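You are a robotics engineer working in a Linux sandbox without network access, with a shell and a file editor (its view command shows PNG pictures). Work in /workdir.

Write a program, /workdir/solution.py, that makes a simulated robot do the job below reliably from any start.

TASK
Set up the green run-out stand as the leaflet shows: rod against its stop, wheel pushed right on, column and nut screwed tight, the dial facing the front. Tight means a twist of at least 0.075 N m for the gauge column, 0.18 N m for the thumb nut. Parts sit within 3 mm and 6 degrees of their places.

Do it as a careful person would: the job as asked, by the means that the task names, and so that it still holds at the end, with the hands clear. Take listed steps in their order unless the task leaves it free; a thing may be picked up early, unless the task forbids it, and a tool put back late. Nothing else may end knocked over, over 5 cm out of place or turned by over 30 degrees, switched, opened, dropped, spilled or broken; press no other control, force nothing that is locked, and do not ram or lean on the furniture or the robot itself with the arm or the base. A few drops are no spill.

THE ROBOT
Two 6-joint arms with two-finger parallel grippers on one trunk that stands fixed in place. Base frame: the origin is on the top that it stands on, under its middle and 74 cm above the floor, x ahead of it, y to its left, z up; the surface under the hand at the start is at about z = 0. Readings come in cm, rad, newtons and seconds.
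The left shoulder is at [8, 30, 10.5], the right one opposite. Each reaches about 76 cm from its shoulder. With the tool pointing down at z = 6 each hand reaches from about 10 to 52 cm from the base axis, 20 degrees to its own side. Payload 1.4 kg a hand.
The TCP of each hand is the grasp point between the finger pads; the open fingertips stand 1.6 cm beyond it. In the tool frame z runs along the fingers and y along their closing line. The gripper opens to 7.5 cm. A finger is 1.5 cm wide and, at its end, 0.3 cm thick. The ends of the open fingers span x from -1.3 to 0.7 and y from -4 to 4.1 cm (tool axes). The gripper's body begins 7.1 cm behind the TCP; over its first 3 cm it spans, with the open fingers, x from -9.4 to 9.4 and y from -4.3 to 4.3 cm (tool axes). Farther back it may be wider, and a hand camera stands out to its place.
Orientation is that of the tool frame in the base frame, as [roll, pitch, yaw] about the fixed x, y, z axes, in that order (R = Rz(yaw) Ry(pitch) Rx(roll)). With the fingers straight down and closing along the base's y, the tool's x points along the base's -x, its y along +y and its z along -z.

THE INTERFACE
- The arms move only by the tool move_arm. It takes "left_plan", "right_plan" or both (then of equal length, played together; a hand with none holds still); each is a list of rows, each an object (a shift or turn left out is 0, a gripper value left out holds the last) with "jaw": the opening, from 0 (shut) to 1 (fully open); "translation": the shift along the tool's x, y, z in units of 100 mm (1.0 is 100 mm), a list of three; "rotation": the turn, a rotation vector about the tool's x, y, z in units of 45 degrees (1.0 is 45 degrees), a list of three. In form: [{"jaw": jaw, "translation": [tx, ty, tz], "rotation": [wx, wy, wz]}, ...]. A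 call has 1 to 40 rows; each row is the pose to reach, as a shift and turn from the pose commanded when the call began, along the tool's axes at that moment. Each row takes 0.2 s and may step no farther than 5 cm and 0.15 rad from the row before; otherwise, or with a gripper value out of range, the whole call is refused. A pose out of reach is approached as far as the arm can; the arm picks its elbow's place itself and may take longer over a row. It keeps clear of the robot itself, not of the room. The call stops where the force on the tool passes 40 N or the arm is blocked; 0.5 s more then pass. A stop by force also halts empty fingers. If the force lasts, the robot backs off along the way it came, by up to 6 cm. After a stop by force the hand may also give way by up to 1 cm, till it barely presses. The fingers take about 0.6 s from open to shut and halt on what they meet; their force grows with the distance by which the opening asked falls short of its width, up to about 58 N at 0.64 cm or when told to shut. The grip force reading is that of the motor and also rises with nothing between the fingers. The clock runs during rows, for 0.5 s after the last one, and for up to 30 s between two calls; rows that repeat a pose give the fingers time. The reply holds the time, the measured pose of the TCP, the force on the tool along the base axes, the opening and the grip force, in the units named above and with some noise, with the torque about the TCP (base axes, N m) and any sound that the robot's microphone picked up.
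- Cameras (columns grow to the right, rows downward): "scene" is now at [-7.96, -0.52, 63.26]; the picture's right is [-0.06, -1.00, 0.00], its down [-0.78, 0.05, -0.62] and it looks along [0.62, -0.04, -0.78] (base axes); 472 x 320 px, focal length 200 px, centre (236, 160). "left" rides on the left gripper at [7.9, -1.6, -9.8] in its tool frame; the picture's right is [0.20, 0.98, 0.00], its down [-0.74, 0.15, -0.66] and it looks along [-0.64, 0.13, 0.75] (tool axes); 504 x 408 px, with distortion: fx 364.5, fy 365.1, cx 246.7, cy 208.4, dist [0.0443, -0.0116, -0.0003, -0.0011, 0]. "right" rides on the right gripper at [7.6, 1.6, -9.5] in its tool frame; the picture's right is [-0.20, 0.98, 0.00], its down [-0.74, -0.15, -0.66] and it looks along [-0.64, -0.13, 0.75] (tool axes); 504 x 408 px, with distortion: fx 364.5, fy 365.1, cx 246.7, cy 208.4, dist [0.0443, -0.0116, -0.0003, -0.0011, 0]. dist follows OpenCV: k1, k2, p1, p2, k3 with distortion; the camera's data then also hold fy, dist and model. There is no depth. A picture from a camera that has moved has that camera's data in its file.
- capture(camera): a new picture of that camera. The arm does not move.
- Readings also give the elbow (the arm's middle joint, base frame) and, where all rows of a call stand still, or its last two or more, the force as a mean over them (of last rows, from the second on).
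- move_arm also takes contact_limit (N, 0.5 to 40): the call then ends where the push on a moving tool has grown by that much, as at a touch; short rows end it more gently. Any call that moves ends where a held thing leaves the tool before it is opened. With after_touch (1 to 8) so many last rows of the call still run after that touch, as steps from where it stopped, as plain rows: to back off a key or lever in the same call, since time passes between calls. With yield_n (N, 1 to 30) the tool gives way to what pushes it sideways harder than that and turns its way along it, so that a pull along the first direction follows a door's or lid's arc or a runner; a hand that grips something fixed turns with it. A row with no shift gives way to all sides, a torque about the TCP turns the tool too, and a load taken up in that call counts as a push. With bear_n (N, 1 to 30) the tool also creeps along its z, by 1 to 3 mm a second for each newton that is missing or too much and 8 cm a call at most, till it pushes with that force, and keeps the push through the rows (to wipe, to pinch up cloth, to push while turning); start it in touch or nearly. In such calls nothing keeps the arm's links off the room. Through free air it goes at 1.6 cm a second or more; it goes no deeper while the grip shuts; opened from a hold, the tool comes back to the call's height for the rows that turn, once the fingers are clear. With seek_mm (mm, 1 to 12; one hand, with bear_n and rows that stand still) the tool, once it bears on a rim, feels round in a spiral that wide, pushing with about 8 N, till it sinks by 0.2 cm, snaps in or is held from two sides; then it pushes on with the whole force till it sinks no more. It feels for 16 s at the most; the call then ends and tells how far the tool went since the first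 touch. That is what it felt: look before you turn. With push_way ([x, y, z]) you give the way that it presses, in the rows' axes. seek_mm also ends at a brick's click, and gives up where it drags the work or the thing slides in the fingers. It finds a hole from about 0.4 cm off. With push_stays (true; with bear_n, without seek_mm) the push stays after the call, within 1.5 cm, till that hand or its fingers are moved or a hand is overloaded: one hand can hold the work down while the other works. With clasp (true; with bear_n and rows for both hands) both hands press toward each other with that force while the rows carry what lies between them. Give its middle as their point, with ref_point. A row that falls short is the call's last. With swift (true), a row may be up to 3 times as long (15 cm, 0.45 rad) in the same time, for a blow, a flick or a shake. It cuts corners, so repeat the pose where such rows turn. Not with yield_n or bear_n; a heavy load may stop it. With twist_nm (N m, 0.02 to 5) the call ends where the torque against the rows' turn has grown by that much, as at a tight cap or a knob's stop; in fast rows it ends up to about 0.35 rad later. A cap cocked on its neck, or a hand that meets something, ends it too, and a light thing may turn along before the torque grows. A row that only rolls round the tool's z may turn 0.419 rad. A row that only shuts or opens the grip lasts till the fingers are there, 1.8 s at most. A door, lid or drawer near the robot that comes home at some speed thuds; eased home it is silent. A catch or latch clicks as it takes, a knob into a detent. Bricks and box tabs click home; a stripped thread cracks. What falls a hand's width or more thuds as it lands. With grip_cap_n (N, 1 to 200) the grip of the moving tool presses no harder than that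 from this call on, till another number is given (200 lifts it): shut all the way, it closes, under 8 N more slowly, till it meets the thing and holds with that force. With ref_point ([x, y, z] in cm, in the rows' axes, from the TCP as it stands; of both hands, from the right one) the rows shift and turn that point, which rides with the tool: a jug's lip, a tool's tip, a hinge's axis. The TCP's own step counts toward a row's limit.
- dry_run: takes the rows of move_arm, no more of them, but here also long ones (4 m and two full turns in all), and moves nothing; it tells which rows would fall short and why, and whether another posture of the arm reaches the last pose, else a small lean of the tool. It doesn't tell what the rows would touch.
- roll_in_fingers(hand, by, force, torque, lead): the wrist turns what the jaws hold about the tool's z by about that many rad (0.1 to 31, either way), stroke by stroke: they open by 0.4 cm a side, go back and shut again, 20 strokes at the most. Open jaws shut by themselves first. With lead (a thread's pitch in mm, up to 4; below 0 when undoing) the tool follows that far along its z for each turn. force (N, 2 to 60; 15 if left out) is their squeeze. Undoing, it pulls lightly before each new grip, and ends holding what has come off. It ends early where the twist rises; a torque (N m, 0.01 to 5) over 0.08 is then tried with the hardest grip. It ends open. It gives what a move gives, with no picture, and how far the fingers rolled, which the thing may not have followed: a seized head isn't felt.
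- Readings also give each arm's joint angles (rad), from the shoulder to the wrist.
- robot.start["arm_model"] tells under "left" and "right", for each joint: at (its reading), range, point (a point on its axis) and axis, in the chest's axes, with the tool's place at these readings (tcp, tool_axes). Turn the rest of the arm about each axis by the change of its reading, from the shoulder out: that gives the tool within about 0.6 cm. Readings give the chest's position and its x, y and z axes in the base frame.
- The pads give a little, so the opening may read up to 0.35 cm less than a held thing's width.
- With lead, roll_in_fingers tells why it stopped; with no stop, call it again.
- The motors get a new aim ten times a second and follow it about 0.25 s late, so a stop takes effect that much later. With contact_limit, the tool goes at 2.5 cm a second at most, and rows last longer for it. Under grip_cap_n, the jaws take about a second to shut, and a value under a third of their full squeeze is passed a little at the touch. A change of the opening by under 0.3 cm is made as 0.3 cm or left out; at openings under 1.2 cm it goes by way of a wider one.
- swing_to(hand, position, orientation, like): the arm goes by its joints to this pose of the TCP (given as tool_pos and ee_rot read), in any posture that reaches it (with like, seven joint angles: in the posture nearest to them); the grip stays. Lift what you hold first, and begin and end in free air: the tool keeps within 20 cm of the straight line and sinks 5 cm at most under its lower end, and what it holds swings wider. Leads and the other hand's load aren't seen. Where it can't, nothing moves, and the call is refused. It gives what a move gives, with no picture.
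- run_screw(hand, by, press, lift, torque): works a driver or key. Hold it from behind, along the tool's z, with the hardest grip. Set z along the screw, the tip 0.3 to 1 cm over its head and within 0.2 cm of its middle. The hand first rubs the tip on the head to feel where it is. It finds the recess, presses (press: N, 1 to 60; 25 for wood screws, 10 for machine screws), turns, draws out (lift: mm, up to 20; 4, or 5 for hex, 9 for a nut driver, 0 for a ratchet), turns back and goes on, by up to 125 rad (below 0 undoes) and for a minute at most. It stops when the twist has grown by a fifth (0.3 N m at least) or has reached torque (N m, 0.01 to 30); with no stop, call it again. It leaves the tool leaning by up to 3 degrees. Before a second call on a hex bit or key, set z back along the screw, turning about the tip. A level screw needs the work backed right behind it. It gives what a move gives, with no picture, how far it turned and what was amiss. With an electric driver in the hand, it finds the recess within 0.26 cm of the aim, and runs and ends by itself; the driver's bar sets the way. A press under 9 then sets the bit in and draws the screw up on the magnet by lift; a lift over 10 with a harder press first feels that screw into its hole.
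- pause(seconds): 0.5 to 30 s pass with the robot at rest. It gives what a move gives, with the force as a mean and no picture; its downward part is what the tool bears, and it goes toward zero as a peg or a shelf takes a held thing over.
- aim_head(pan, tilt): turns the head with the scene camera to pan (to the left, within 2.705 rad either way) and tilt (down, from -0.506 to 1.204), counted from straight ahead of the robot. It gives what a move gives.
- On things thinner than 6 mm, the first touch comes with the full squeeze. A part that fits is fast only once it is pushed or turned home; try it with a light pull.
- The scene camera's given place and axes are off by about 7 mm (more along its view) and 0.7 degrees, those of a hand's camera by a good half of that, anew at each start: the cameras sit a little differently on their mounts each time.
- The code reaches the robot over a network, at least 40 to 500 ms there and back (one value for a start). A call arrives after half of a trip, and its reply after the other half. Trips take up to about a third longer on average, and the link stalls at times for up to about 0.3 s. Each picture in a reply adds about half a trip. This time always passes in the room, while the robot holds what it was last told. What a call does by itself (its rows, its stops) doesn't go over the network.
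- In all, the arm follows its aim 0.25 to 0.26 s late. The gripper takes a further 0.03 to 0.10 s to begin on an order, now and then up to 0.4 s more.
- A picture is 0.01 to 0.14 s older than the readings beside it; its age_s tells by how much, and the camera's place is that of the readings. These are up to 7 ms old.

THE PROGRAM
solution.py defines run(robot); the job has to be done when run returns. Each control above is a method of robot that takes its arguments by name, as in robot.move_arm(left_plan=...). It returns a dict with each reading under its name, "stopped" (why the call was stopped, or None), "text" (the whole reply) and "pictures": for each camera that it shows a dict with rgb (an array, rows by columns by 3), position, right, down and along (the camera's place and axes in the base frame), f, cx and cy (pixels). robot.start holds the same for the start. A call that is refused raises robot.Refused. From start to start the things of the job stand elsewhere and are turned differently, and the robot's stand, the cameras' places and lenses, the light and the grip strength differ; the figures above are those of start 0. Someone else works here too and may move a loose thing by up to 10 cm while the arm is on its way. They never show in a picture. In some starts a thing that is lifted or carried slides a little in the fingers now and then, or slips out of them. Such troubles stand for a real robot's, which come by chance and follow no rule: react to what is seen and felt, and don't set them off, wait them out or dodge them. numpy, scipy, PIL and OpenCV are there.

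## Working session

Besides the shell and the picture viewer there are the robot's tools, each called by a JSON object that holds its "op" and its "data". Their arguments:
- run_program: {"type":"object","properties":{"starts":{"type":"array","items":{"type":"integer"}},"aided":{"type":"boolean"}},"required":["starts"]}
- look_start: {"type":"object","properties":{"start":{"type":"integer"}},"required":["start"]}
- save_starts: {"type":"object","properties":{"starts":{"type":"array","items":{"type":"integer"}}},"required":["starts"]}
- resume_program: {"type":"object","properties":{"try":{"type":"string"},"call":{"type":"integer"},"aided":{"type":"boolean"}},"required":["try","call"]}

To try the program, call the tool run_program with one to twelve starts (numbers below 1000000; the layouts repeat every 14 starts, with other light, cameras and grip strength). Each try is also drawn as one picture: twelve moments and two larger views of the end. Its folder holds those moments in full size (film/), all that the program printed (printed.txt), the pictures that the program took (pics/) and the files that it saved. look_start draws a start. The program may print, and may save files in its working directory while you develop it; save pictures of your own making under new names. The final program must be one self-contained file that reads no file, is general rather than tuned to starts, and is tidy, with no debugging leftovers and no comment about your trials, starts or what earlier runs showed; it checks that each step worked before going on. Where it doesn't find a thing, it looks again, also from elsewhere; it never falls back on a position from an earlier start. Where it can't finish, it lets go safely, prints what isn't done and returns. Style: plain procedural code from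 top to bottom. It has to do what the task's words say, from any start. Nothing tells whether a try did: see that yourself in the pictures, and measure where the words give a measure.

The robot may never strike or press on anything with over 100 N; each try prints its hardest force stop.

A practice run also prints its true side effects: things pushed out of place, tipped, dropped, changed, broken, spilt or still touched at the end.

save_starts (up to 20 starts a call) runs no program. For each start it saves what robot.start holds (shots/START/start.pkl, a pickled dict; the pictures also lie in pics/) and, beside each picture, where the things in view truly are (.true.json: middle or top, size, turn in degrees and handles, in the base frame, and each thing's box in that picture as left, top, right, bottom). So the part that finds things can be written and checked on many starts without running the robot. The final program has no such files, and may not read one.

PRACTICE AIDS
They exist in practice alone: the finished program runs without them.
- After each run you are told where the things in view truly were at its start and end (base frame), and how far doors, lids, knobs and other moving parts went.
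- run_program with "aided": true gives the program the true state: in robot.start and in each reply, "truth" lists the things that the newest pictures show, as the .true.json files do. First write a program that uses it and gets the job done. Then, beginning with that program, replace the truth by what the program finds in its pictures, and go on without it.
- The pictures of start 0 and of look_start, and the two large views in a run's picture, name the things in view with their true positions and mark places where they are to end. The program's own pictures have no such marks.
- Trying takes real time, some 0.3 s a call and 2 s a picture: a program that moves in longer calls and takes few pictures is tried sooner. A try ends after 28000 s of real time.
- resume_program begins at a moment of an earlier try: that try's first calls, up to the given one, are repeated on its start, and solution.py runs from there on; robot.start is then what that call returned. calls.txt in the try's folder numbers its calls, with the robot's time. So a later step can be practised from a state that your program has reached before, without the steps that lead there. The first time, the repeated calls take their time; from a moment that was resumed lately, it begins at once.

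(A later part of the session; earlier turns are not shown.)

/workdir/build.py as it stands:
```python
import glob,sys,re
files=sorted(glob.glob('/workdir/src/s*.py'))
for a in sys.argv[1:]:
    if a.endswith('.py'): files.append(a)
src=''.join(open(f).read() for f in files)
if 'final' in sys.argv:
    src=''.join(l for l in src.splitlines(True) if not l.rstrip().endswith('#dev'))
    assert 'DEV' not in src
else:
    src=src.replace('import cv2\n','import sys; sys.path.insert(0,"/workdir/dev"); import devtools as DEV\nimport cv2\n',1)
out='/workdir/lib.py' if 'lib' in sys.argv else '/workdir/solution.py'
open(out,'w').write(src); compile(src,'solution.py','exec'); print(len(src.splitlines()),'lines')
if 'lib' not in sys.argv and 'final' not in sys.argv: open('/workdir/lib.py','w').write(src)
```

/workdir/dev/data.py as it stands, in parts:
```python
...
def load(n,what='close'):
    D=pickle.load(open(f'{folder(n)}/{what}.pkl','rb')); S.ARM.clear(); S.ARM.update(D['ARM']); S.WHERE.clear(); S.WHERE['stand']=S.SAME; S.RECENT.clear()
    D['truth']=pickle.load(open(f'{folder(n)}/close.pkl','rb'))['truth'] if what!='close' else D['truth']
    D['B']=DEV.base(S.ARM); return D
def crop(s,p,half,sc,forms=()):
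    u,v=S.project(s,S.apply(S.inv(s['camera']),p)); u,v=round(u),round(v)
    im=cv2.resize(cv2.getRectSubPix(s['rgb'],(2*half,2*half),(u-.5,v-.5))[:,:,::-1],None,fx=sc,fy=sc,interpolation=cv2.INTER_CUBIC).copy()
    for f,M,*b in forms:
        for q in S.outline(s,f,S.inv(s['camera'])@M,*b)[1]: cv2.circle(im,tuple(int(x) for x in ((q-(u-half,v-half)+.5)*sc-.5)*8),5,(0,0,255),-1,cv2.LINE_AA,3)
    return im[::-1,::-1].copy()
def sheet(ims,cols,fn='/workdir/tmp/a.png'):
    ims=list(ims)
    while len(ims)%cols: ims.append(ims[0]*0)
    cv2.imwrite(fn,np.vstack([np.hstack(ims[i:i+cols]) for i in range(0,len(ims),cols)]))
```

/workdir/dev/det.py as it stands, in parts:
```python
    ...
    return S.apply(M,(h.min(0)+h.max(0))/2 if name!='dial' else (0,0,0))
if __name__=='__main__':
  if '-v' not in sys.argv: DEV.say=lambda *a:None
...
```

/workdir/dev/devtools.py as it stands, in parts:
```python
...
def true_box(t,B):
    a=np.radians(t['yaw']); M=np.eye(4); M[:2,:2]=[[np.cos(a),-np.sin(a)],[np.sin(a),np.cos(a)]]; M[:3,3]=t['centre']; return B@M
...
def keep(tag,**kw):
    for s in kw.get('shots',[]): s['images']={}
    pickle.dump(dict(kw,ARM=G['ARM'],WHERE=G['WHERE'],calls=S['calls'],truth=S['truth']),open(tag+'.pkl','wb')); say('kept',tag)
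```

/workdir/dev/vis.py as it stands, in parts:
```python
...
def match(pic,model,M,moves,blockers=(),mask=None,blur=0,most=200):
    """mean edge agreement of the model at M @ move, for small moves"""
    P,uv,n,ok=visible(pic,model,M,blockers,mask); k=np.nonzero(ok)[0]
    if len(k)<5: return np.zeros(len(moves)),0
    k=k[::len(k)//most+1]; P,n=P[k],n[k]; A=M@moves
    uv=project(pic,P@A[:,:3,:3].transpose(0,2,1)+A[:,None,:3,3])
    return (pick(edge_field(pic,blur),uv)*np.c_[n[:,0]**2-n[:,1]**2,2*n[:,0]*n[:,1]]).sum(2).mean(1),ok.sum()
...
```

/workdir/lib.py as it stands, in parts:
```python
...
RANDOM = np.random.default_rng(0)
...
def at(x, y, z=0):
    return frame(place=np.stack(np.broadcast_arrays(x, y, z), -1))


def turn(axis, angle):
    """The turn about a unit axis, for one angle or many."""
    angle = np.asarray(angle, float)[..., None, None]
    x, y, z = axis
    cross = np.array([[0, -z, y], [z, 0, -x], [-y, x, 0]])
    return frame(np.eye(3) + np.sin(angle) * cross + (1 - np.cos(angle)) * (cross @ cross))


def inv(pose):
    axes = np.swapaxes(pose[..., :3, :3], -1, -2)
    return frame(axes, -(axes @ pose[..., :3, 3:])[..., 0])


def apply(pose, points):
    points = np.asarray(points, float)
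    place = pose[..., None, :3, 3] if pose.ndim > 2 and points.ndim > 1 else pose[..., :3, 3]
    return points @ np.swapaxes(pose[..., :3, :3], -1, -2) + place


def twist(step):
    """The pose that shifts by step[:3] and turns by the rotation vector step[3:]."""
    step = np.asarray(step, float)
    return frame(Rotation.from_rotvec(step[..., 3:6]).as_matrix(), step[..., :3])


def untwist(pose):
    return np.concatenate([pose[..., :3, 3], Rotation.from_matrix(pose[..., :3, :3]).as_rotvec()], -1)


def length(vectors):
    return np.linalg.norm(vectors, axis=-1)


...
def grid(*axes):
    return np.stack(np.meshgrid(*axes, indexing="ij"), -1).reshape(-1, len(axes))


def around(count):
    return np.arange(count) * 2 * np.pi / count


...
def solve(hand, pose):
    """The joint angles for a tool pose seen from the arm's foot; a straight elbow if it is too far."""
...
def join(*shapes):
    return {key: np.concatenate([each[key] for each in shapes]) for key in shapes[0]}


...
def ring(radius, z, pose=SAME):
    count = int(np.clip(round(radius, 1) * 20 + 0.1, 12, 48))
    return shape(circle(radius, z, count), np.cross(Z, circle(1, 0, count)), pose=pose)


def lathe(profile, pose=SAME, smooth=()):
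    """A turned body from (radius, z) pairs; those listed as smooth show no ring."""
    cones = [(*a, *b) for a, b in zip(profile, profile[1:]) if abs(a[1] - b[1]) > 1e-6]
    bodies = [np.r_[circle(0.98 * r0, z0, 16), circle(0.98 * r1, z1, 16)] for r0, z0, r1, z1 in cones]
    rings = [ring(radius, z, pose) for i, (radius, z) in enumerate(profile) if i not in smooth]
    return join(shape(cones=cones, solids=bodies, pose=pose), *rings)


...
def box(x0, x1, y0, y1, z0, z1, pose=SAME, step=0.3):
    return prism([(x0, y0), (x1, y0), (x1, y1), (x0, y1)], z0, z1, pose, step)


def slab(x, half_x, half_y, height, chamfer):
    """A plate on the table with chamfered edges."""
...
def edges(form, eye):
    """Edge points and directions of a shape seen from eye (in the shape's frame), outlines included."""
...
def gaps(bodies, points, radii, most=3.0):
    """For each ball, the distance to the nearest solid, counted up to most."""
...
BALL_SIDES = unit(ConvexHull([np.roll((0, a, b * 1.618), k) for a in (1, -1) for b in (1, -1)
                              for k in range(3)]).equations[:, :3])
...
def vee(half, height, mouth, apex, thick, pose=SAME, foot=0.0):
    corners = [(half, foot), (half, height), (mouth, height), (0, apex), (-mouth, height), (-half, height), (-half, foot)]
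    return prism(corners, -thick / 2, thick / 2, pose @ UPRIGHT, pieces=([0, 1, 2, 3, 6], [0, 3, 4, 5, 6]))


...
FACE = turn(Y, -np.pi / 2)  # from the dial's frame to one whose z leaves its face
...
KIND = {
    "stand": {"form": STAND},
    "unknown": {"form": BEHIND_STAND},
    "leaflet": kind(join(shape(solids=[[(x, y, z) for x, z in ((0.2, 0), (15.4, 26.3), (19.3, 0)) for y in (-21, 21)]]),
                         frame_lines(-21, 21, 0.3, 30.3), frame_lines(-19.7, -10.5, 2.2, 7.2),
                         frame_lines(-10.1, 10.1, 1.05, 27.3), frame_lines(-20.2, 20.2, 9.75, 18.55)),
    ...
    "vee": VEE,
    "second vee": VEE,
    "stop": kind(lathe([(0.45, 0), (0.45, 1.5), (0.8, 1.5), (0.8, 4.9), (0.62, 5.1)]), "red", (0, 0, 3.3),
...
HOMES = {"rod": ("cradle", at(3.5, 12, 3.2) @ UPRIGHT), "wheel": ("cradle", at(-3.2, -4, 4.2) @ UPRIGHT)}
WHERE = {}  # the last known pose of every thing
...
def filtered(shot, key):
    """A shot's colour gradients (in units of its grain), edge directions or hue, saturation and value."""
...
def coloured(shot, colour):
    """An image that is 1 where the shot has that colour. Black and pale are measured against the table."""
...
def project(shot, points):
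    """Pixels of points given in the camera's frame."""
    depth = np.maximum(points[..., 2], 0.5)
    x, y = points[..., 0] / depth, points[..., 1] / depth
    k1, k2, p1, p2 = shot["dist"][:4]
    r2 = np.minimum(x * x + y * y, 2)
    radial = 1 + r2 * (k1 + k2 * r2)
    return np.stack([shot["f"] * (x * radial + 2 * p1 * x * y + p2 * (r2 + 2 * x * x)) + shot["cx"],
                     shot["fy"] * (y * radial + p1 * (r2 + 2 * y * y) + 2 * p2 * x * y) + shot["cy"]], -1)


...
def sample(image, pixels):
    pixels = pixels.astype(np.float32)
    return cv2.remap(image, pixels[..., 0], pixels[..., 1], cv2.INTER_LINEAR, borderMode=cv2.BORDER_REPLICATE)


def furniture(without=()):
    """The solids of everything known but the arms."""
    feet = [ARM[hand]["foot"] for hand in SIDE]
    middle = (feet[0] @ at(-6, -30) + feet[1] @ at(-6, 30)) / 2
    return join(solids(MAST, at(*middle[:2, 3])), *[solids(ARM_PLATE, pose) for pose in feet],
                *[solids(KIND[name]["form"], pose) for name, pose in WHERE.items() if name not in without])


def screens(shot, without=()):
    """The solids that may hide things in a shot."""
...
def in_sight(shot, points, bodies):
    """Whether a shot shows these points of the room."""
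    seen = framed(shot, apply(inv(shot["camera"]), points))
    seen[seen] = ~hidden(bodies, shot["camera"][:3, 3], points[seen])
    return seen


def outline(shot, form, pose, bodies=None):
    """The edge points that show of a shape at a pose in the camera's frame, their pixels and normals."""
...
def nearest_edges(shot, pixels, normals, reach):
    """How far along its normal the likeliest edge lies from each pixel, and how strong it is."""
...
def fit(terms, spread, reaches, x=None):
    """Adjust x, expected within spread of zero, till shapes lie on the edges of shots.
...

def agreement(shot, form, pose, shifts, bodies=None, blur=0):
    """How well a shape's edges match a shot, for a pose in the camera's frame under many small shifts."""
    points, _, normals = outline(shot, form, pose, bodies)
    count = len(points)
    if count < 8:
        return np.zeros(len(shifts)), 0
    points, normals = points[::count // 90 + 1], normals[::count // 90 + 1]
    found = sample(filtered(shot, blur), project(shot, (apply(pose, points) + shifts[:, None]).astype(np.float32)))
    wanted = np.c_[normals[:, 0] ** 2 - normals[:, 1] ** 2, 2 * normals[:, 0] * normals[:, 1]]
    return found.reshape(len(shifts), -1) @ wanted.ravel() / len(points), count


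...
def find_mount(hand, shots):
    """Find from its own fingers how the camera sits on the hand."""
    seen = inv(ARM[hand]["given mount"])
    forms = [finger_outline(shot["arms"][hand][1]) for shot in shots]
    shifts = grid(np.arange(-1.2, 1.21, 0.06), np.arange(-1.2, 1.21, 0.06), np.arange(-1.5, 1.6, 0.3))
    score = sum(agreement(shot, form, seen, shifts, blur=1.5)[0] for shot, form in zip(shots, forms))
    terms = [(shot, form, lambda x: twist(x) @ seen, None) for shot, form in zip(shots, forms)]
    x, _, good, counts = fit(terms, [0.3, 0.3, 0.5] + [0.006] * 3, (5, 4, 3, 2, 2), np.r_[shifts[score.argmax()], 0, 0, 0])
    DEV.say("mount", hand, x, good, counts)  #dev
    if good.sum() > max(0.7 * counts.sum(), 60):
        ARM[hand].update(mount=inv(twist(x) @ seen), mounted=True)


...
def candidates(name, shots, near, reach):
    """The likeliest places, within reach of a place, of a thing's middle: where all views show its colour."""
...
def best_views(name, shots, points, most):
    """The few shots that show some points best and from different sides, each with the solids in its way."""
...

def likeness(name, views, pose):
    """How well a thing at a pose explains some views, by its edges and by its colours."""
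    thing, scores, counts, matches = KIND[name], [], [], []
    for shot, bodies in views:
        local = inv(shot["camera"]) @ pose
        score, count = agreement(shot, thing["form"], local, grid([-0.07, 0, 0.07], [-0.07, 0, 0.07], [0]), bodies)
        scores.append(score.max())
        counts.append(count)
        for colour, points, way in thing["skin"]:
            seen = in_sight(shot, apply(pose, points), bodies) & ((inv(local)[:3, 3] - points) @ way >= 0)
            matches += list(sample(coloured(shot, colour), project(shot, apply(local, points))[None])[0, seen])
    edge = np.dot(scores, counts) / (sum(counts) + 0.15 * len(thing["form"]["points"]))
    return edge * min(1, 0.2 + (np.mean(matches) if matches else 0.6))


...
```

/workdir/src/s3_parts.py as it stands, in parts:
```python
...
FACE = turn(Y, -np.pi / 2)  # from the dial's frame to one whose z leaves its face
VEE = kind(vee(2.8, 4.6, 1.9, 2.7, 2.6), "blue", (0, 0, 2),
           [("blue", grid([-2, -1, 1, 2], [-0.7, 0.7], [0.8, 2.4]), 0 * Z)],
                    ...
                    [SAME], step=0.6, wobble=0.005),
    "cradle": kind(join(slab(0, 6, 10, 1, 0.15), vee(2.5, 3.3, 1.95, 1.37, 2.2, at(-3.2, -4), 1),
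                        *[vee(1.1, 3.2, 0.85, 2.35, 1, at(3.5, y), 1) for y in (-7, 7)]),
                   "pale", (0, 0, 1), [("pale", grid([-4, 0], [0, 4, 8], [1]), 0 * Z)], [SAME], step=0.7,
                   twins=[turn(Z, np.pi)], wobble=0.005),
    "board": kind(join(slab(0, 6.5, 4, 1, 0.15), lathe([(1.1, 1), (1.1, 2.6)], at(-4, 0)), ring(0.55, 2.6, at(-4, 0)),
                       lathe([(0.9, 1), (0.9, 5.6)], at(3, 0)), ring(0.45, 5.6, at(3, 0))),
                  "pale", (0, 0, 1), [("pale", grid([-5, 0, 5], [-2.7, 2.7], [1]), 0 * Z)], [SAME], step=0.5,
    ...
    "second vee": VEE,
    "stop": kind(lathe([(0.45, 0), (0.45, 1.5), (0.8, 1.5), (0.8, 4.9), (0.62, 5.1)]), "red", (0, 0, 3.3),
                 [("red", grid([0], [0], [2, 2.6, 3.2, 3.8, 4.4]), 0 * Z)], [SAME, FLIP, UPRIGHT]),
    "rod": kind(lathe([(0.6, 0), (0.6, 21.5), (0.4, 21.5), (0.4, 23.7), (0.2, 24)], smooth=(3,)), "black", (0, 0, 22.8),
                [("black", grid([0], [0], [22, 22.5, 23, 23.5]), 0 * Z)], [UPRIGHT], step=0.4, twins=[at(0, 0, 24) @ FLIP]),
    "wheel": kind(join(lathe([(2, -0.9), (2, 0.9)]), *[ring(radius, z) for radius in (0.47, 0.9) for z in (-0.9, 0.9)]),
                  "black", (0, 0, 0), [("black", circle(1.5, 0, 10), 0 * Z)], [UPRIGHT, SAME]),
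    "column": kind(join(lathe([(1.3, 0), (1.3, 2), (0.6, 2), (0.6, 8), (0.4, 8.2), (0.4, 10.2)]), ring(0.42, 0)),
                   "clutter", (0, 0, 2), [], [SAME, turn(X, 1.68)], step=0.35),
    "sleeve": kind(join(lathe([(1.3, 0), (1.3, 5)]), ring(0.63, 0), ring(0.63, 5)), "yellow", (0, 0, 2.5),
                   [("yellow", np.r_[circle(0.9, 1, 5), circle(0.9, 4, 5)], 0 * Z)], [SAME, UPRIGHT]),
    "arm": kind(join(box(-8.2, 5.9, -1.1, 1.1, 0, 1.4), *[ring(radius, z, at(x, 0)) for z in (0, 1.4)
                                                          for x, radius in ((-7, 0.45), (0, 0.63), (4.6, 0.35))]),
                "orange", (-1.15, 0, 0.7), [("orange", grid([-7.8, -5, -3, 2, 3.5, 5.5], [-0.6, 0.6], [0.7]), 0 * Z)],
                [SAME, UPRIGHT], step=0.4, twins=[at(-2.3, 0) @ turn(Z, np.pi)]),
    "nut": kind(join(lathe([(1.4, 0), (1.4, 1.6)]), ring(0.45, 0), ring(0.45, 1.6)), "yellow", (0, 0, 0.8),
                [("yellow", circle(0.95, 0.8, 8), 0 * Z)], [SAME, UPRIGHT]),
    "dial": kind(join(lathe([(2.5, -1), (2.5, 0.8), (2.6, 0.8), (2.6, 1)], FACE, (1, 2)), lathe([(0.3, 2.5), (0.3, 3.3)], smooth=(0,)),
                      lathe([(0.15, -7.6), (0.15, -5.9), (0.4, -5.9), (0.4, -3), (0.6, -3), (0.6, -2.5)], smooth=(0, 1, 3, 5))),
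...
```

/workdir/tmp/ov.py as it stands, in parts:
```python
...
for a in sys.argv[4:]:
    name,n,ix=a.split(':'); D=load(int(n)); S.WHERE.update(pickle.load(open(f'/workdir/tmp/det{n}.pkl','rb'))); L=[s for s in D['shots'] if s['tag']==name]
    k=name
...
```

View /workdir/tmp/a.png

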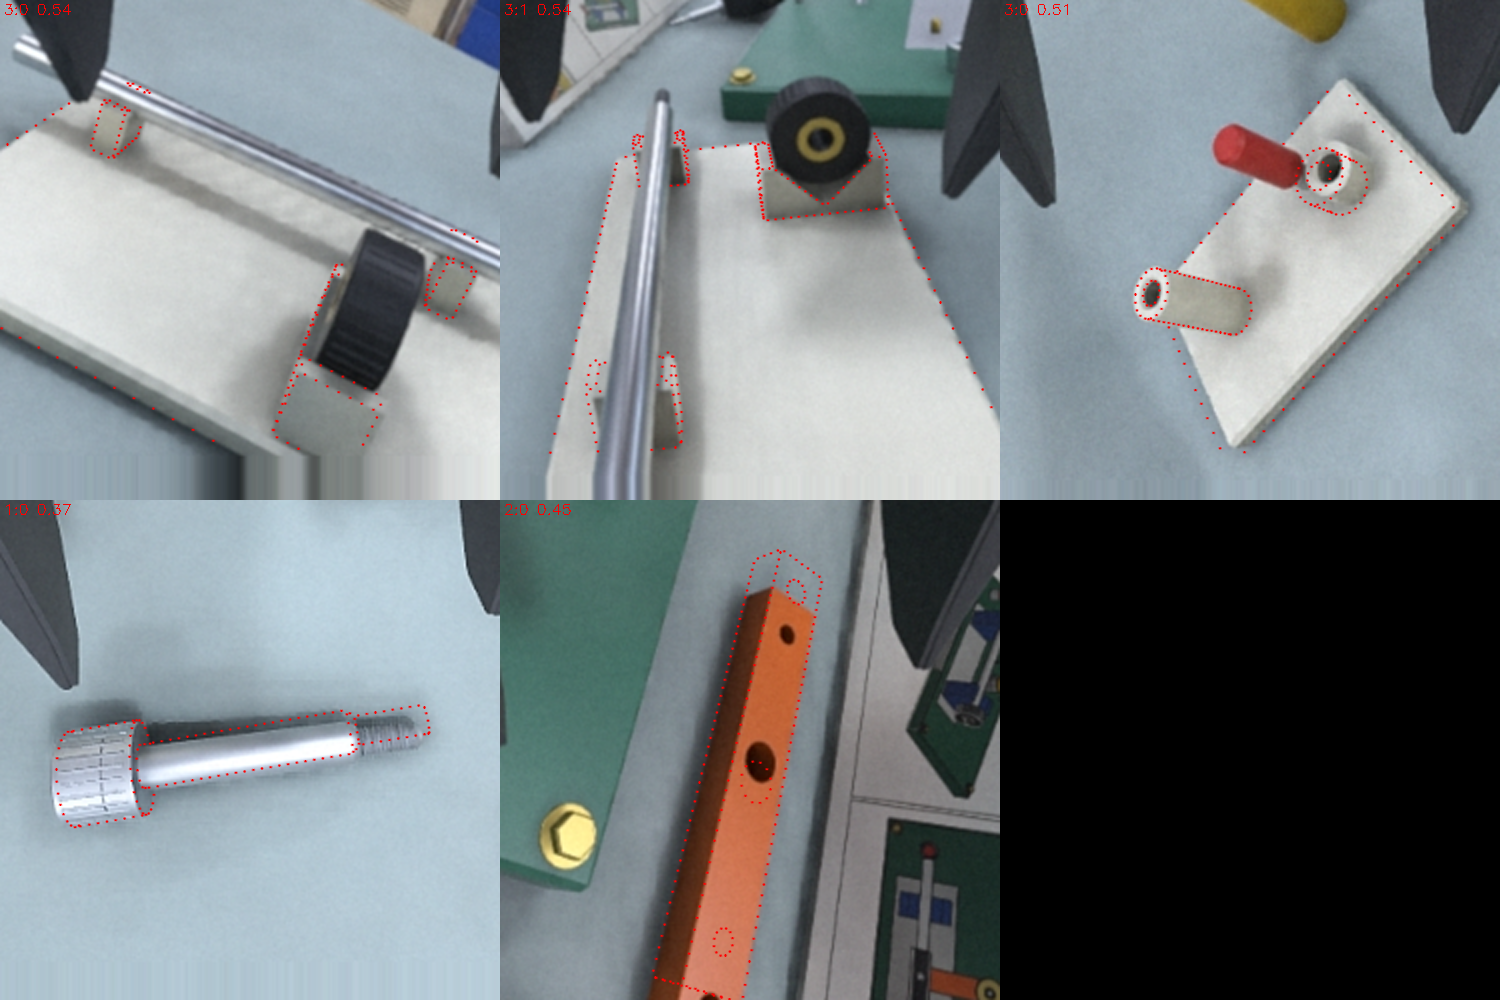

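```bash
cd /workdir && export OMP_NUM_THREADS=1 OPENBLAS_NUM_THREADS=1 && python - <<'E'
s=open('src/s4_vision.py').read()
a=s.index('def agreement')
s=s[:a]+'''def agreement(shot, form, poses, bodies=None, blur=0):
    """How well a shape's edges match a shot at each of many poses in the camera's frame, all close to the first."""
    points, _, normals = outline(shot, form, poses[0], bodies)
    count = len(points)
    if count < 8:
        return np.zeros(len(poses)), 0
    points, normals = points[::count // 110 + 1], normals[::count // 110 + 1]
    found = sample(filtered(shot, blur), project(shot, apply(poses.astype(np.float32), points.astype(np.float32))))
    wanted = np.c_[normals[:, 0] ** 2 - normals[:, 1] ** 2, 2 * normals[:, 0] * normals[:, 1]]
    return found.reshape(len(poses), -1) @ wanted.ravel().astype(np.float32) / len(points), count
'''
s=s.replace('''    k1, k2, p1, p2 = shot["dist"][:4]
''','''    k1, k2, p1, p2 = map(float, shot["dist"][:4])
''')
open('src/s4_vision.py','w').write(s)
s=open('src/s1_frames.py').read()
s=s.replace('''    points = np.asarray(points, float)
    place = pose''','''    points = np.asarray(points)
    place = pose''')
open('src/s1_frames.py','w').write(s)
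s=open('src/s6_calibrate.py').read()
s=s.replace('''    shifts = grid(np.arange(-1.2, 1.21, 0.06), np.arange(-1.2, 1.21, 0.06), np.arange(-1.5, 1.6, 0.3))
    score = sum(agreement(shot, form, seen, shifts, blur=1.5)[0]''','''    shifts = np.r_[[0 * Z], grid(np.arange(-1.2, 1.21, 0.06), np.arange(-1.2, 1.21, 0.06), np.arange(-1.5, 1.6, 0.3))]
    score = sum(agreement(shot, form, at(*shifts.T) @ seen, blur=1.5)[0]''')
open('src/s6_calibrate.py','w').write(s)

s=open('src/s7_find.py').read()
a=s.index('def likeness')
s=s[:a]+'''def match(name, views, poses, blur):
    """How well a thing's edges match some views, at each of many poses close to the first."""
    form = KIND[name]["form"]
    scores, counts = zip(*[agreement(shot, form, inv(shot["camera"]) @ poses, bodies, blur) for shot, bodies in views])
    return np.dot(counts, scores) / (sum(counts) + 0.15 * len(form["points"]))


def likeness(name, views, pose):
    """How well a thing at a pose explains some views, by its edges and by its colours."""
    thing, scores, counts, matches = KIND[name], [], [], []
    for shot, bodies in views:
        local = inv(shot["camera"]) @ pose
        score, count = agreement(shot, thing["form"], at(*grid([0, -0.07, 0.07], [0, -0.07, 0.07]).T) @ local, bodies)
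        scores.append(score.max())
        counts.append(count)
        for colour, points, way in thing["skin"]:
            seen = in_sight(shot, apply(pose, points), bodies) & ((inv(local)[:3, 3] - points) @ way >= 0)
            matches += list(sample(coloured(shot, colour), project(shot, apply(local, points))[None])[0, seen])
    edge = np.dot(scores, counts) / (sum(counts) + 0.15 * len(thing["form"]["points"]))
    return edge * min(1, 0.2 + (np.mean(matches) if matches else 0.8))


def refine(name, views, pose, spread=0.4):
    """Fit a resting thing's pose to some views: first by trying many small moves, then on the nearest edges."""
    thing = KIND[name]
    points = apply(pose, thing["hull"])
    centre = at(*points.mean(0))
    along = np.linalg.svd(points[:, :2] - centre[:2, 3], full_matrices=False)[2][0]
    radius = length(points[:, :2] - centre[:2, 3]).max()
    for size, blur in ((spread, 2), (0.2, 1), (0.08, 1)):
        steps = RANDOM.normal(0, size, (500, 6)) * (1, 1, 0.3, thing["wobble"], thing["wobble"], min(1 / radius, 0.3))
        steps[:250] *= 0.2
        steps[:250, :2] += np.outer(RANDOM.uniform(-1, 1, 250), along) * size * radius
        steps[0] = 0
        poses = centre @ twist(steps) @ inv(centre) @ pose
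        pose = poses[match(name, views, poses, blur).argmax()]

    def moved(x):
        return centre @ twist(x) @ inv(centre) @ pose

    terms = [(shot, thing["form"], lambda x, seen=inv(shot["camera"]): seen @ moved(x), bodies) for shot, bodies in views]
    return moved(fit(terms, [0.3, 0.3, 0.2, thing["wobble"], thing["wobble"], 0.1], (5, 3, 2) if thing["wobble"] > 0.1 else (3, 2))[0])


def guesses(name, views, place):
    """The poses of a thing with its middle near a place whose edges match best, lying in any of its ways."""
    thing, found = KIND[name], []
    step = thing["step"]
    raised = thing["wobble"] > 0.01 and gaps(furniture((name, "unknown")), place[None] * (1, 1, 0) + Z, 0)[0] < 2.5
    cells = step * np.array([0, -1, 1, -2, 2, -3, 3, -4, 4])
    shifts = at(*grid(cells, cells, [2.2, 1.1, 0] if raised else [0]).T)
    for rest in thing["rests"]:
        rest = at(*-apply(rest, thing["middle"])[:2]) @ rest
        yaws = around(int(2 * np.pi * np.percentile(length(apply(rest, thing["hull"])[:, :2]), 70) / (1.6 * step)))
        if length(apply(rest, thing["hull"]).std(0)[:2] @ [[1], [-1]]) < 0.03 and abs(rest[2, 2]) > 0.99:
            yaws = yaws[:1]
        for yaw in yaws[np.cos(yaws) > (0.9 if name == "leaflet" else -2)]:
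            poses = shifts @ at(*place[:2]) @ turn(Z, yaw) @ rest
            scores = match(name, views, poses, round(5 * step))
            found.append((scores.max(), poses[scores.argmax()]))
    return [pose for _, pose in sorted(found, key=lambda each: -each[0])[:4]]


def identify(name, shots, poses, spread=0.4):
    """The best fit of a thing from some rough poses, and its likeness."""
    thing = KIND[name]
    views = best_views(name, shots, apply(poses[0], thing["hull"][::len(thing["hull"]) // 40 + 1]), 5)
    if not views:
        return 0, poses[0]
    poses = [refine(name, views, pose, spread) for pose in poses]
    pose = max(poses, key=lambda pose: likeness(name, views, pose))
    for _ in range(2 if len(thing["twins"]) else 0):
        twins = sorted(pose @ np.array(thing["twins"]), key=lambda twin: -likeness(name, views, twin))[:2]
        pose = max([pose] + [refine(name, views, twin) for twin in twins], key=lambda pose: likeness(name, views, pose))
    return likeness(name, views, pose), pose


def detect(name, shots, near=(0, 0), reach=100, most=6):
    """The best match of a thing in some shots, and its likeness."""
    holder, seat = HOMES.get(name, (None, None))
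    best = identify(name, shots, [WHERE[holder] @ seat]) if holder in WHERE else (0, None)
    for _, place in zip(range(most), candidates(name, shots, near, reach)):
        if best[0] > 0.5:
            break
        views = best_views(name, shots, place + 1.5 * BALL_SIDES * (1, 1, 0.3) + 0.5 * Z, 4)
        if views:
            found = identify(name, shots, guesses(name, views, place))
            DEV.say("   match", found[0], untwist(found[1]))  #dev
            best = max(best, found, key=lambda each: each[0])
    return best
'''
open('src/s7_find.py','w').write(s)
E
python build.py lib
cat > dev/ba.py <<'E'
from data import *
from lib import *
M={
'vee':(dict(L=2.8,H=4.6,m=1.9,a=2.7,T=2.6),lambda g:vee(g['L'],g['H'],g['m'],g['a'],g['T'])),
'stop':(dict(rs=.45,hs=1.5,r=.8,hc=4.9,rc=.62,h=5.1),lambda g:lathe([(g['rs'],0),(g['rs'],g['hs']),(g['r'],g['hs']),(g['r'],g['hc']),(g['rc'],g['h'])])),
'rod':(dict(r=.6,hs=21.5,rs=.4,hc=23.7,rc=.2,h=24),lambda g:lathe([(g['r'],0),(g['r'],g['hs']),(g['rs'],g['hs']),(g['rs'],g['hc']),(g['rc'],g['h'])],smooth=(3,))),
'wheel':(dict(r=2,t=.9,c=.1,b=.47,h=.9),lambda g:join(lathe([(g['r']-g['c'],-g['t']),(g['r'],g['c']-g['t']),(g['r'],g['t']-g['c']),(g['r']-g['c'],g['t'])]),*[ring(g[r],z) for r in 'bh' for z in(-g['t'],g['t'])])),
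'column':(dict(R=1.3,hc=2,r=.6,h1=8,h2=8.2,rt=.38,h=10.2,b=.42),lambda g:join(lathe([(g['R'],0),(g['R'],g['hc']),(g['r'],g['hc']),(g['r'],g['h1']),(g['rt'],g['h2']),(g['rt'],g['h'])]),ring(g['b'],0))),
'sleeve':(dict(r=1.3,h=5,b=.63),lambda g:join(lathe([(g['r'],0),(g['r'],g['h'])]),ring(g['b'],g['h']))),
'nut':(dict(r=1.4,h=1.6,b=.45),lambda g:join(lathe([(g['r'],0),(g['r'],g['h'])]),ring(g['b'],g['h']))),
'arm':(dict(x0=-8.2,x1=5.9,w=1.1,h=1.4,xd=-7,xp=4.6,r0=.63,rd=.45,rp=.35),lambda g:join(box(g['x0'],g['x1'],-g['w'],g['w'],0,g['h']),*[ring(r,z,at(x,0)) for z in (0,g['h']) for x,r in((g['xd'],g['rd']),(0,g['r0']),(g['xp'],g['rp']))])),
'dial':(dict(r=2.5,R=2.6,back=-1,bz=.8,front=1,rc=.3,hc=3.3,rp=.15,zp=-7.6,zs=-5.9,rs=.4,zk=-3,rk=.6),lambda g:join(lathe([(g['r'],g['back']),(g['r'],g['bz']),(g['R'],g['bz']),(g['R'],g['front'])],FACE,(1,2)),lathe([(g['rc'],2.5),(g['rc'],g['hc'])],smooth=(0,)),lathe([(g['rp'],g['zp']),(g['rp'],g['zs']),(g['rs'],g['zs']),(g['rs'],g['zk']),(g['rk'],g['zk']),(g['rk'],-2.5)],smooth=(0,1,3,5)))),
'board':(dict(hx=6.5,hy=4,h=1,c=.15,x1=-3.7,r1=1.1,h1=2.6,b1=.55,x2=3.4,r2=.9,h2=5.6,b2=.45),lambda g:join(slab(0,g['hx'],g['hy'],g['h'],g['c']),lathe([(g['r1'],1),(g['r1'],g['h1'])],at(g['x1'],0)),ring(g['b1'],g['h1'],at(g['x1'],0)),lathe([(g['r2'],1),(g['r2'],g['h2'])],at(g['x2'],0)),ring(g['b2'],g['h2'],at(g['x2'],0)))),
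'cradle':(dict(hx=6,hy=10,h=1,c=.15,L=2.5,H=3.3,m=1.95,a=1.37,T=2.2,x=-3.2,y=-4,l=1.1,H2=3.2,m2=.85,a2=2.35,t=1,x2=3.5,y2=7),lambda g:join(slab(0,g['hx'],g['hy'],g['h'],g['c']),vee(g['L'],g['H'],g['m'],g['a'],g['T'],at(g['x'],g['y']),1),*[vee(g['l'],g['H2'],g['m2'],g['a2'],g['t'],at(g['x2'],y),1) for y in(-g['y2'],g['y2'])])),
}
def views(name,least):
    V=[]
    for n in range(14):
        D=load(n); S.WHERE.update(pickle.load(open(f'/workdir/tmp/det{n}.pkl','rb'))); L=[s for s in D['shots'] if s['tag']==name]; k=name
        if name=='vee': k=min(('vee','second vee'),key=lambda k:length(WHERE[k][:3,3]-DEV.true_box(D['truth']['vee'],D['B'])[:3,3]))
        if not L: continue
        l,P=identify(k,L,[WHERE[k]]*3) if k in WHERE else (0,None)
        if l<least: l,P=max((l,P),detect(k,L,DEV.true_box(D['truth'][name],D['B'])[:2,3],7),key=lambda e:e[0])
        print(n,round(l,2),end='; ')
        if l>least: V+=[dict(s=s,P=P,x=np.zeros(6),b=screens(s,(k,))) for s in L]
    print(); return V
def ba(V,g,mk,fixed=(),its=(4,3,2,2)):
    keys=[k for k in g if k not in fixed]; g={k:v+.0037 for k,v in g.items()}; pr=np.diag(1/np.square([.12]*3+[.02]*3))
    for reach in its:
        f=mk(g); pert=[mk(dict(g,**{k:g[k]+1e-4})) for k in keys]; A=np.eye(len(keys))*10.; b=np.zeros(len(keys)); keep=[]; rs=[]
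        for v in V:
            s=v['s']; P=inv(s['camera'])@v['P']@twist(v['x']); eye=inv(P)[:3,3]; pts,uv,n=outline(s,f,P,v['b']); al=edges(f,eye)[0]
            if len(pts)<10: keep.append(None); continue
            idx=length(pts[:,None]-al).argmin(1); off,gg=nearest_edges(s,uv,n,reach); r=-off; w=np.minimum(gg/8,1)/(1+(r/max(reach/3,.6))**2)**2; rs.append(r[gg>0])
            d=lambda P2,q:((project(s,apply(P2,q))-uv)*n).sum(1)/1e-4
            Jp=np.stack([d(P@twist(1e-4*e),pts) for e in np.eye(6)],1); Q=[edges(m,eye)[0] for m in pert]; Jg=np.stack([d(P,q[idx]) if len(q)==len(al) else 0*r for q in Q],1)
            Hp=np.linalg.inv(Jp.T@(Jp*w[:,None])+pr); Hx=Jp.T@(Jg*w[:,None]); bp=Jp.T@(w*r)+pr@v['x']
            A+=Jg.T@(Jg*w[:,None])-Hx.T@Hp@Hx; b+=Jg.T@(w*r)-Hx.T@Hp@bp; keep.append((Hp,Hx,bp))
        dg=-np.linalg.solve(A,b); g=dict(g,**{k:g[k]+x for k,x in zip(keys,dg)})
        for v,k in zip(V,keep):
            if k: v['x']=v['x']-k[0]@(k[2]+k[1]@dg)
    print('med',np.median(np.abs(np.concatenate(rs))).round(2),{k:round(float(v),2) for k,v in g.items()},flush=True); return g
if __name__=='__main__':
    DEV.say=lambda *a:None
    for a in sys.argv[1:]:
        name,least,*fixed=a.split(','); print(name); V=views(name,float(least)); g=ba(V,*M[name],fixed); f=M[name][1](g); h=KIND[name]['hull']
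        sheet([crop(v['s'],apply(v['P'],(h.min(0)+h.max(0))/2),100,2,[(f,v['P']@twist(v['x']),v['b'])]) for v in V[::max(len(V)//8,1)][:8]],4,f'/workdir/tmp/ba_{name}.png')
E
cd dev && (timeout 570 python ba.py vee,.55,L stop,.55,h rod,.45,h wheel,.5,r column,.36,h > ../tmp/o1 2>&1 & timeout 570 python ba.py sleeve,.6,h nut,.6,r arm,.65,xd dial,.45,back board,.4,hx cradle,.4,hy > ../tmp/o2 2>&1; wait; cat ../tmp/o1 ../tmp/o2)
```

```text
1180 lines
vee
0 0.78; 1 0.77; 3 0.64; 4 0.73; 5 0.69; 6 0.73; 8 0.78; 9 0.62; 10 0.7; 11 0.66; 12 0.77; 
med 0.1 {'L': 2.8, 'H': 4.55, 'm': 1.8, 'a': 2.74, 'T': 2.6}
stop
0 0.84; 1 0.86; 2 0.82; 3 0.79; 4 0.86; 5 0.77; 6 0.84; 7 0.78; 8 0.81; 9 0.65; 10 0.8; 11 0.76; 12 0.85; 13 0.86; 
med 0.15 {'rs': 0.5, 'hs': 1.5, 'r': 0.78, 'hc': 4.89, 'rc': 0.64, 'h': 5.1}
rod
0 0.81; 1 0.82; 2 0.78; 3 0.83; 4 0.71; 5 0.7; 6 0.78; 7 0.47; 8 0.77; 10 0.63; 11 0.81; 12 0.57; 13 0.79; 
med 0.28 {'r': 0.61, 'hs': 21.5, 'rs': 0.39, 'hc': 23.82, 'rc': 0.2, 'h': 24.0}
wheel
0 0.78; 1 0.81; 2 0.7; 3 0.71; 4 0.78; 5 0.78; 6 0.73; 7 0.74; 8 0.8; 9 0.7; 10 0.76; 11 0.73; 12 0.66; 13 0.74; 
med 0.31 {'r': 2.0, 't': 0.9, 'c': 0.05, 'b': 0.52, 'h': 0.91}
column
0 0.52; 1 0.51; 2 0.48; 3 0.51; 4 0.55; 5 0.6; 6 0.66; 7 0.41; 8 0.61; 9 0.65; 10 0.46; 11 0.52; 12 0.52; 13 0.64; 
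med 0.39 {'R': 1.3, 'hc': 2.08, 'r': 0.59, 'h1': 8.07, 'h2': 8.22, 'rt': 0.38, 'h': 10.2, 'b': 0.4}
sleeve
1 0.85; 2 0.87; 3 0.86; 4 0.9; 5 0.88; 6 0.86; 7 0.86; 8 0.83; 9 0.85; 10 0.81; 11 0.88; 12 0.87; 13 0.87; 
med 0.22 {'r': 1.27, 'h': 5.0, 'b': 0.62}
nut
0 0.82; 1 0.81; 2 0.71; 3 0.77; 4 0.82; 5 0.8; 6 0.81; 7 0.78; 8 0.77; 9 0.49; 10 0.73; 11 0.68; 12 0.82; 13 0.82; 
med 0.44 {'r': 1.4, 'h': 1.55, 'b': 0.43}
arm
1 0.83; 2 0.79; 3 0.79; 4 0.79; 5 0.85; 7 0.43; 8 0.82; 9 0.8; 10 0.81; 11 0.66; 12 0.86; 13 0.83; 
med 0.11 {'x0': -8.1, 'x1': 5.98, 'w': 1.09, 'h': 1.35, 'xd': -7.0, 'xp': 4.6, 'r0': 0.63, 'rd': 0.42, 'rp': 0.34}
dial
0 0.36; 2 0.46; 4 0.46; 5 0.52; 7 0.53; 8 0.48; 10 0.51; 11 0.58; 12 0.51; 
med 0.58 {'r': 2.56, 'R': 2.61, 'back': -1.0, 'bz': 0.8, 'front': 0.98, 'rc': 0.29, 'hc': 3.38, 'rp': 0.14, 'zp': -7.6, 'zs': -5.89, 'rs': 0.37, 'zk': -3.06, 'rk': 0.65}
board
0 0.49; 1 0.6; 2 0.53; 3 0.49; 4 0.57; 5 0.56; 6 0.57; 7 0.52; 8 0.54; 9 0.52; 10 0.46; 11 0.55; 12 0.53; 13 0.54; 
med 0.71 {'hx': 6.5, 'hy': 3.99, 'h': 1.04, 'c': 0.23, 'x1': -3.68, 'r1': 1.08, 'h1': 2.64, 'b1': 0.58, 'x2': 3.42, 'r2': 0.91, 'h2': 5.61, 'b2': 0.5}
cradle
0 0.48; 1 0.46; 2 0.45; 3 0.51; 4 0.53; 5 0.49; 6 0.49; 7 0.46; 8 0.42; 9 0.34; 10 0.43; 11 0.44; 12 0.39; 13 0.5; 
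med 0.28 {'hx': 6.01, 'hy': 10.0, 'h': 1.08, 'c': 0.25, 'L': 2.43, 'H': 3.33, 'm': 1.9, 'a': 1.46, 'T': 2.36, 'x': -3.2, 'y': -4.0, 'l': 1.03, 'H2': 3.18, 'm2': 0.87, 'a2': 2.21, 't': 1.19, 'x2': 3.5, 'y2': 6.99}
```

```bash
cd /workdir && python -c "
import cv2,numpy as np
cv2.imwrite('tmp/a.png',np.vstack([cv2.imread('tmp/ba_dial.png'),cv2.imread('tmp/ba_column.png')[:400]]))"
```

```text
(no output)
```

View /workdir/tmp/a.png

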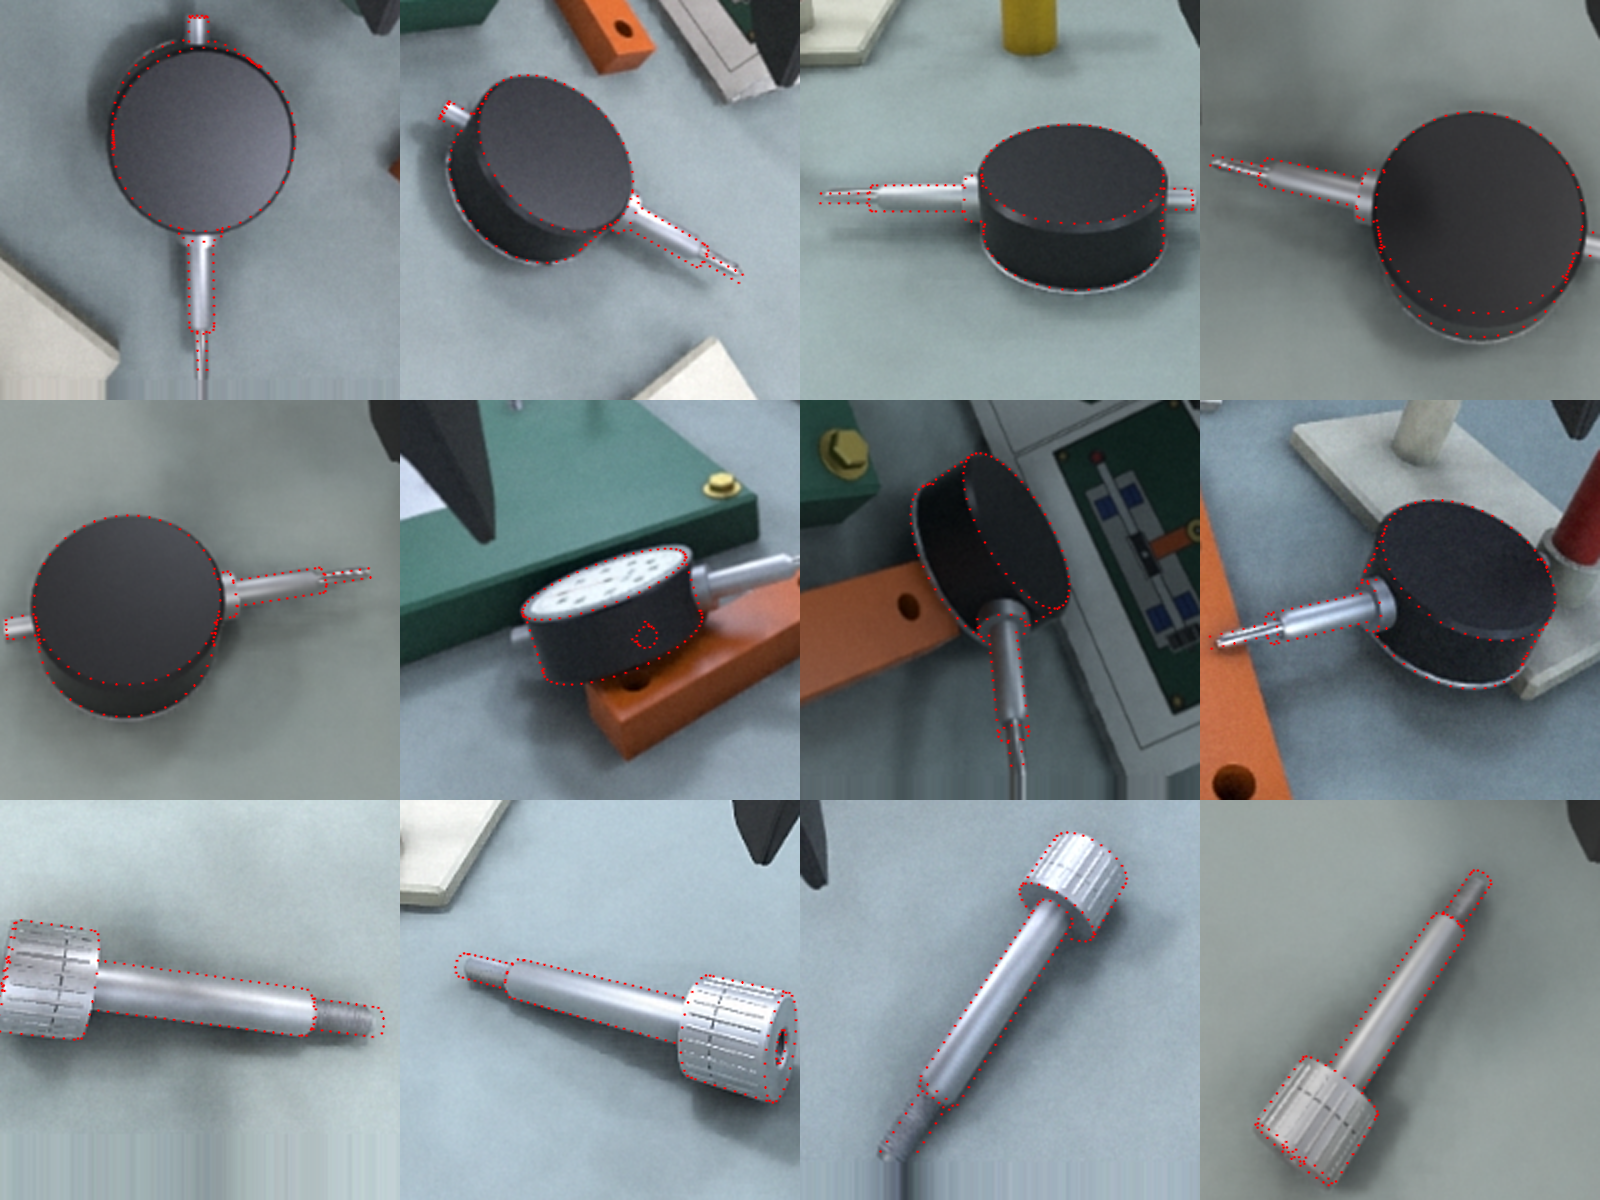

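```bash
cd /workdir && export OMP_NUM_THREADS=1 OPENBLAS_NUM_THREADS=1 && python - <<'E'
s=open('src/s3_parts.py').read()
s=s.replace("vee(2.8, 4.6, 1.9, 2.7, 2.6)","vee(2.8, 4.6, 1.8, 2.8, 2.6)")
s=s.replace("slab(0, 6, 10, 1, 0.15), vee(2.5, 3.3, 1.95, 1.37, 2.2,","slab(0, 6, 10, 1, 0.2), vee(2.4, 3.3, 1.9, 1.4, 2.4,").replace("vee(1.1, 3.2, 0.85, 2.35, 1,","vee(1.03, 3.15, 0.85, 2.3, 1.2,")
s=s.replace("[(0.45, 0), (0.45, 1.5), (0.8, 1.5), (0.8, 4.9), (0.62, 5.1)]","[(0.49, 0), (0.49, 1.5), (0.79, 1.5), (0.79, 4.9), (0.63, 5.1)]")
s=s.replace("(0.4, 23.7), (0.2, 24)","(0.4, 23.8), (0.2, 24)").replace("(0.47, 0.9)","(0.52, 0.9)")
s=s.replace("[(1.3, 0), (1.3, 2), (0.6, 2), (0.6, 8), (0.4, 8.2), (0.4, 10.2)]), ring(0.42, 0)","[(1.3, 0), (1.3, 2.03), (0.6, 2.03), (0.6, 8.05), (0.38, 8.2), (0.38, 10.1)]), ring(0.4, 0)")
s=s.replace("lathe([(1.3, 0), (1.3, 5)])","lathe([(1.28, 0), (1.28, 5)])").replace("ring(0.45, 0), ring(0.45, 1.6)","ring(0.43, 0), ring(0.43, 1.6)")
s=s.replace("box(-8.2, 5.9, -1.1, 1.1, 0, 1.4)","box(-8.1, 6, -1.1, 1.1, 0, 1.4, step=0.45)").replace("((-7, 0.45), (0, 0.63), (4.6, 0.35))","((-7, 0.42), (0, 0.63), (4.6, 0.34))").replace("(-1.15, 0, 0.7)","(-1.05, 0, 0.7)").replace("at(-2.3, 0)","at(-2.1, 0)")
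s=s.replace("[(2.5, -1), (2.5, 0.8), (2.6, 0.8), (2.6, 1)], FACE, (1, 2))","[(2.3, -1), (2.5, -0.8), (2.5, 0.85), (2.6, 0.85), (2.6, 1)], FACE, (2, 3))")
s=s.replace("slab(0, 6.5, 4, 1, 0.15)","slab(0, 6.5, 4, 1, 0.2)").replace("at(3, 0)","at(3.2, 0)").replace("ring(0.55, 2.6","ring(0.58, 2.6").replace("ring(0.45, 5.6","ring(0.5, 5.6")
open('src/s3_parts.py','w').write(s)
s=open('dev/ba.py').read()
s=s.replace("dict(r=2.5,R=2.6,back=-1,bz=.8,","dict(r=2.5,R=2.6,rb=2.3,zb=-.8,back=-1,bz=.85,").replace("[(g['r'],g['back']),(g['r'],g['bz']),(g['R'],g['bz']),(g['R'],g['front'])],FACE,(1,2))","[(g['rb'],g['back']),(g['r'],g['zb']),(g['r'],g['bz']),(g['R'],g['bz']),(g['R'],g['front'])],FACE,(2,3))")
s=s.replace("c=.15,x1=-3.7,r1=1.1,h1=2.6,b1=.55,x2=3.4","c=.2,x1=-4,r1=1.1,h1=2.6,b1=.58,x2=3.2").replace("its=(4,3,2,2)","its=(6,5,4,3,3,2,2)")
open('dev/ba.py','w').write(s)
E
python build.py lib; cd dev && (timeout 570 python ba.py dial,.45,back > ../tmp/o1 2>&1 & timeout 570 python ba.py board,.4,x1 > ../tmp/o2 2>&1; wait; cat ../tmp/o1 ../tmp/o2); cd ..; python -c "
import cv2,numpy as np
cv2.imwrite('tmp/a.png',np.vstack([cv2.imread('tmp/ba_dial.png')[400:],cv2.imread('tmp/ba_board.png')[:400]]))"
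```

```text
1180 lines
dial
0 0.31; 2 0.43; 4 0.43; 5 0.45; 7 0.48; 8 0.45; 10 0.49; 11 0.53; 12 0.46; 
med 0.59 {'r': 2.6, 'R': 2.63, 'rb': 2.5, 'zb': -0.88, 'back': -1.0, 'bz': 0.85, 'front': 0.99, 'rc': 0.25, 'hc': 3.4, 'rp': 0.15, 'zp': -7.6, 'zs': -5.85, 'rs': 0.36, 'zk': -3.05, 'rk': 0.66}
board
0 0.56; 1 0.66; 2 0.57; 3 0.53; 4 0.63; 5 0.62; 6 0.58; 7 0.56; 8 0.62; 9 0.63; 10 0.49; 11 0.6; 12 0.64; 13 0.62; 
med 0.31 {'hx': 6.45, 'hy': 3.98, 'h': 1.02, 'c': 0.2, 'x1': -4.0, 'r1': 1.05, 'h1': 2.59, 'b1': 0.61, 'x2': 3.44, 'r2': 0.95, 'h2': 5.56, 'b2': 0.45}
```

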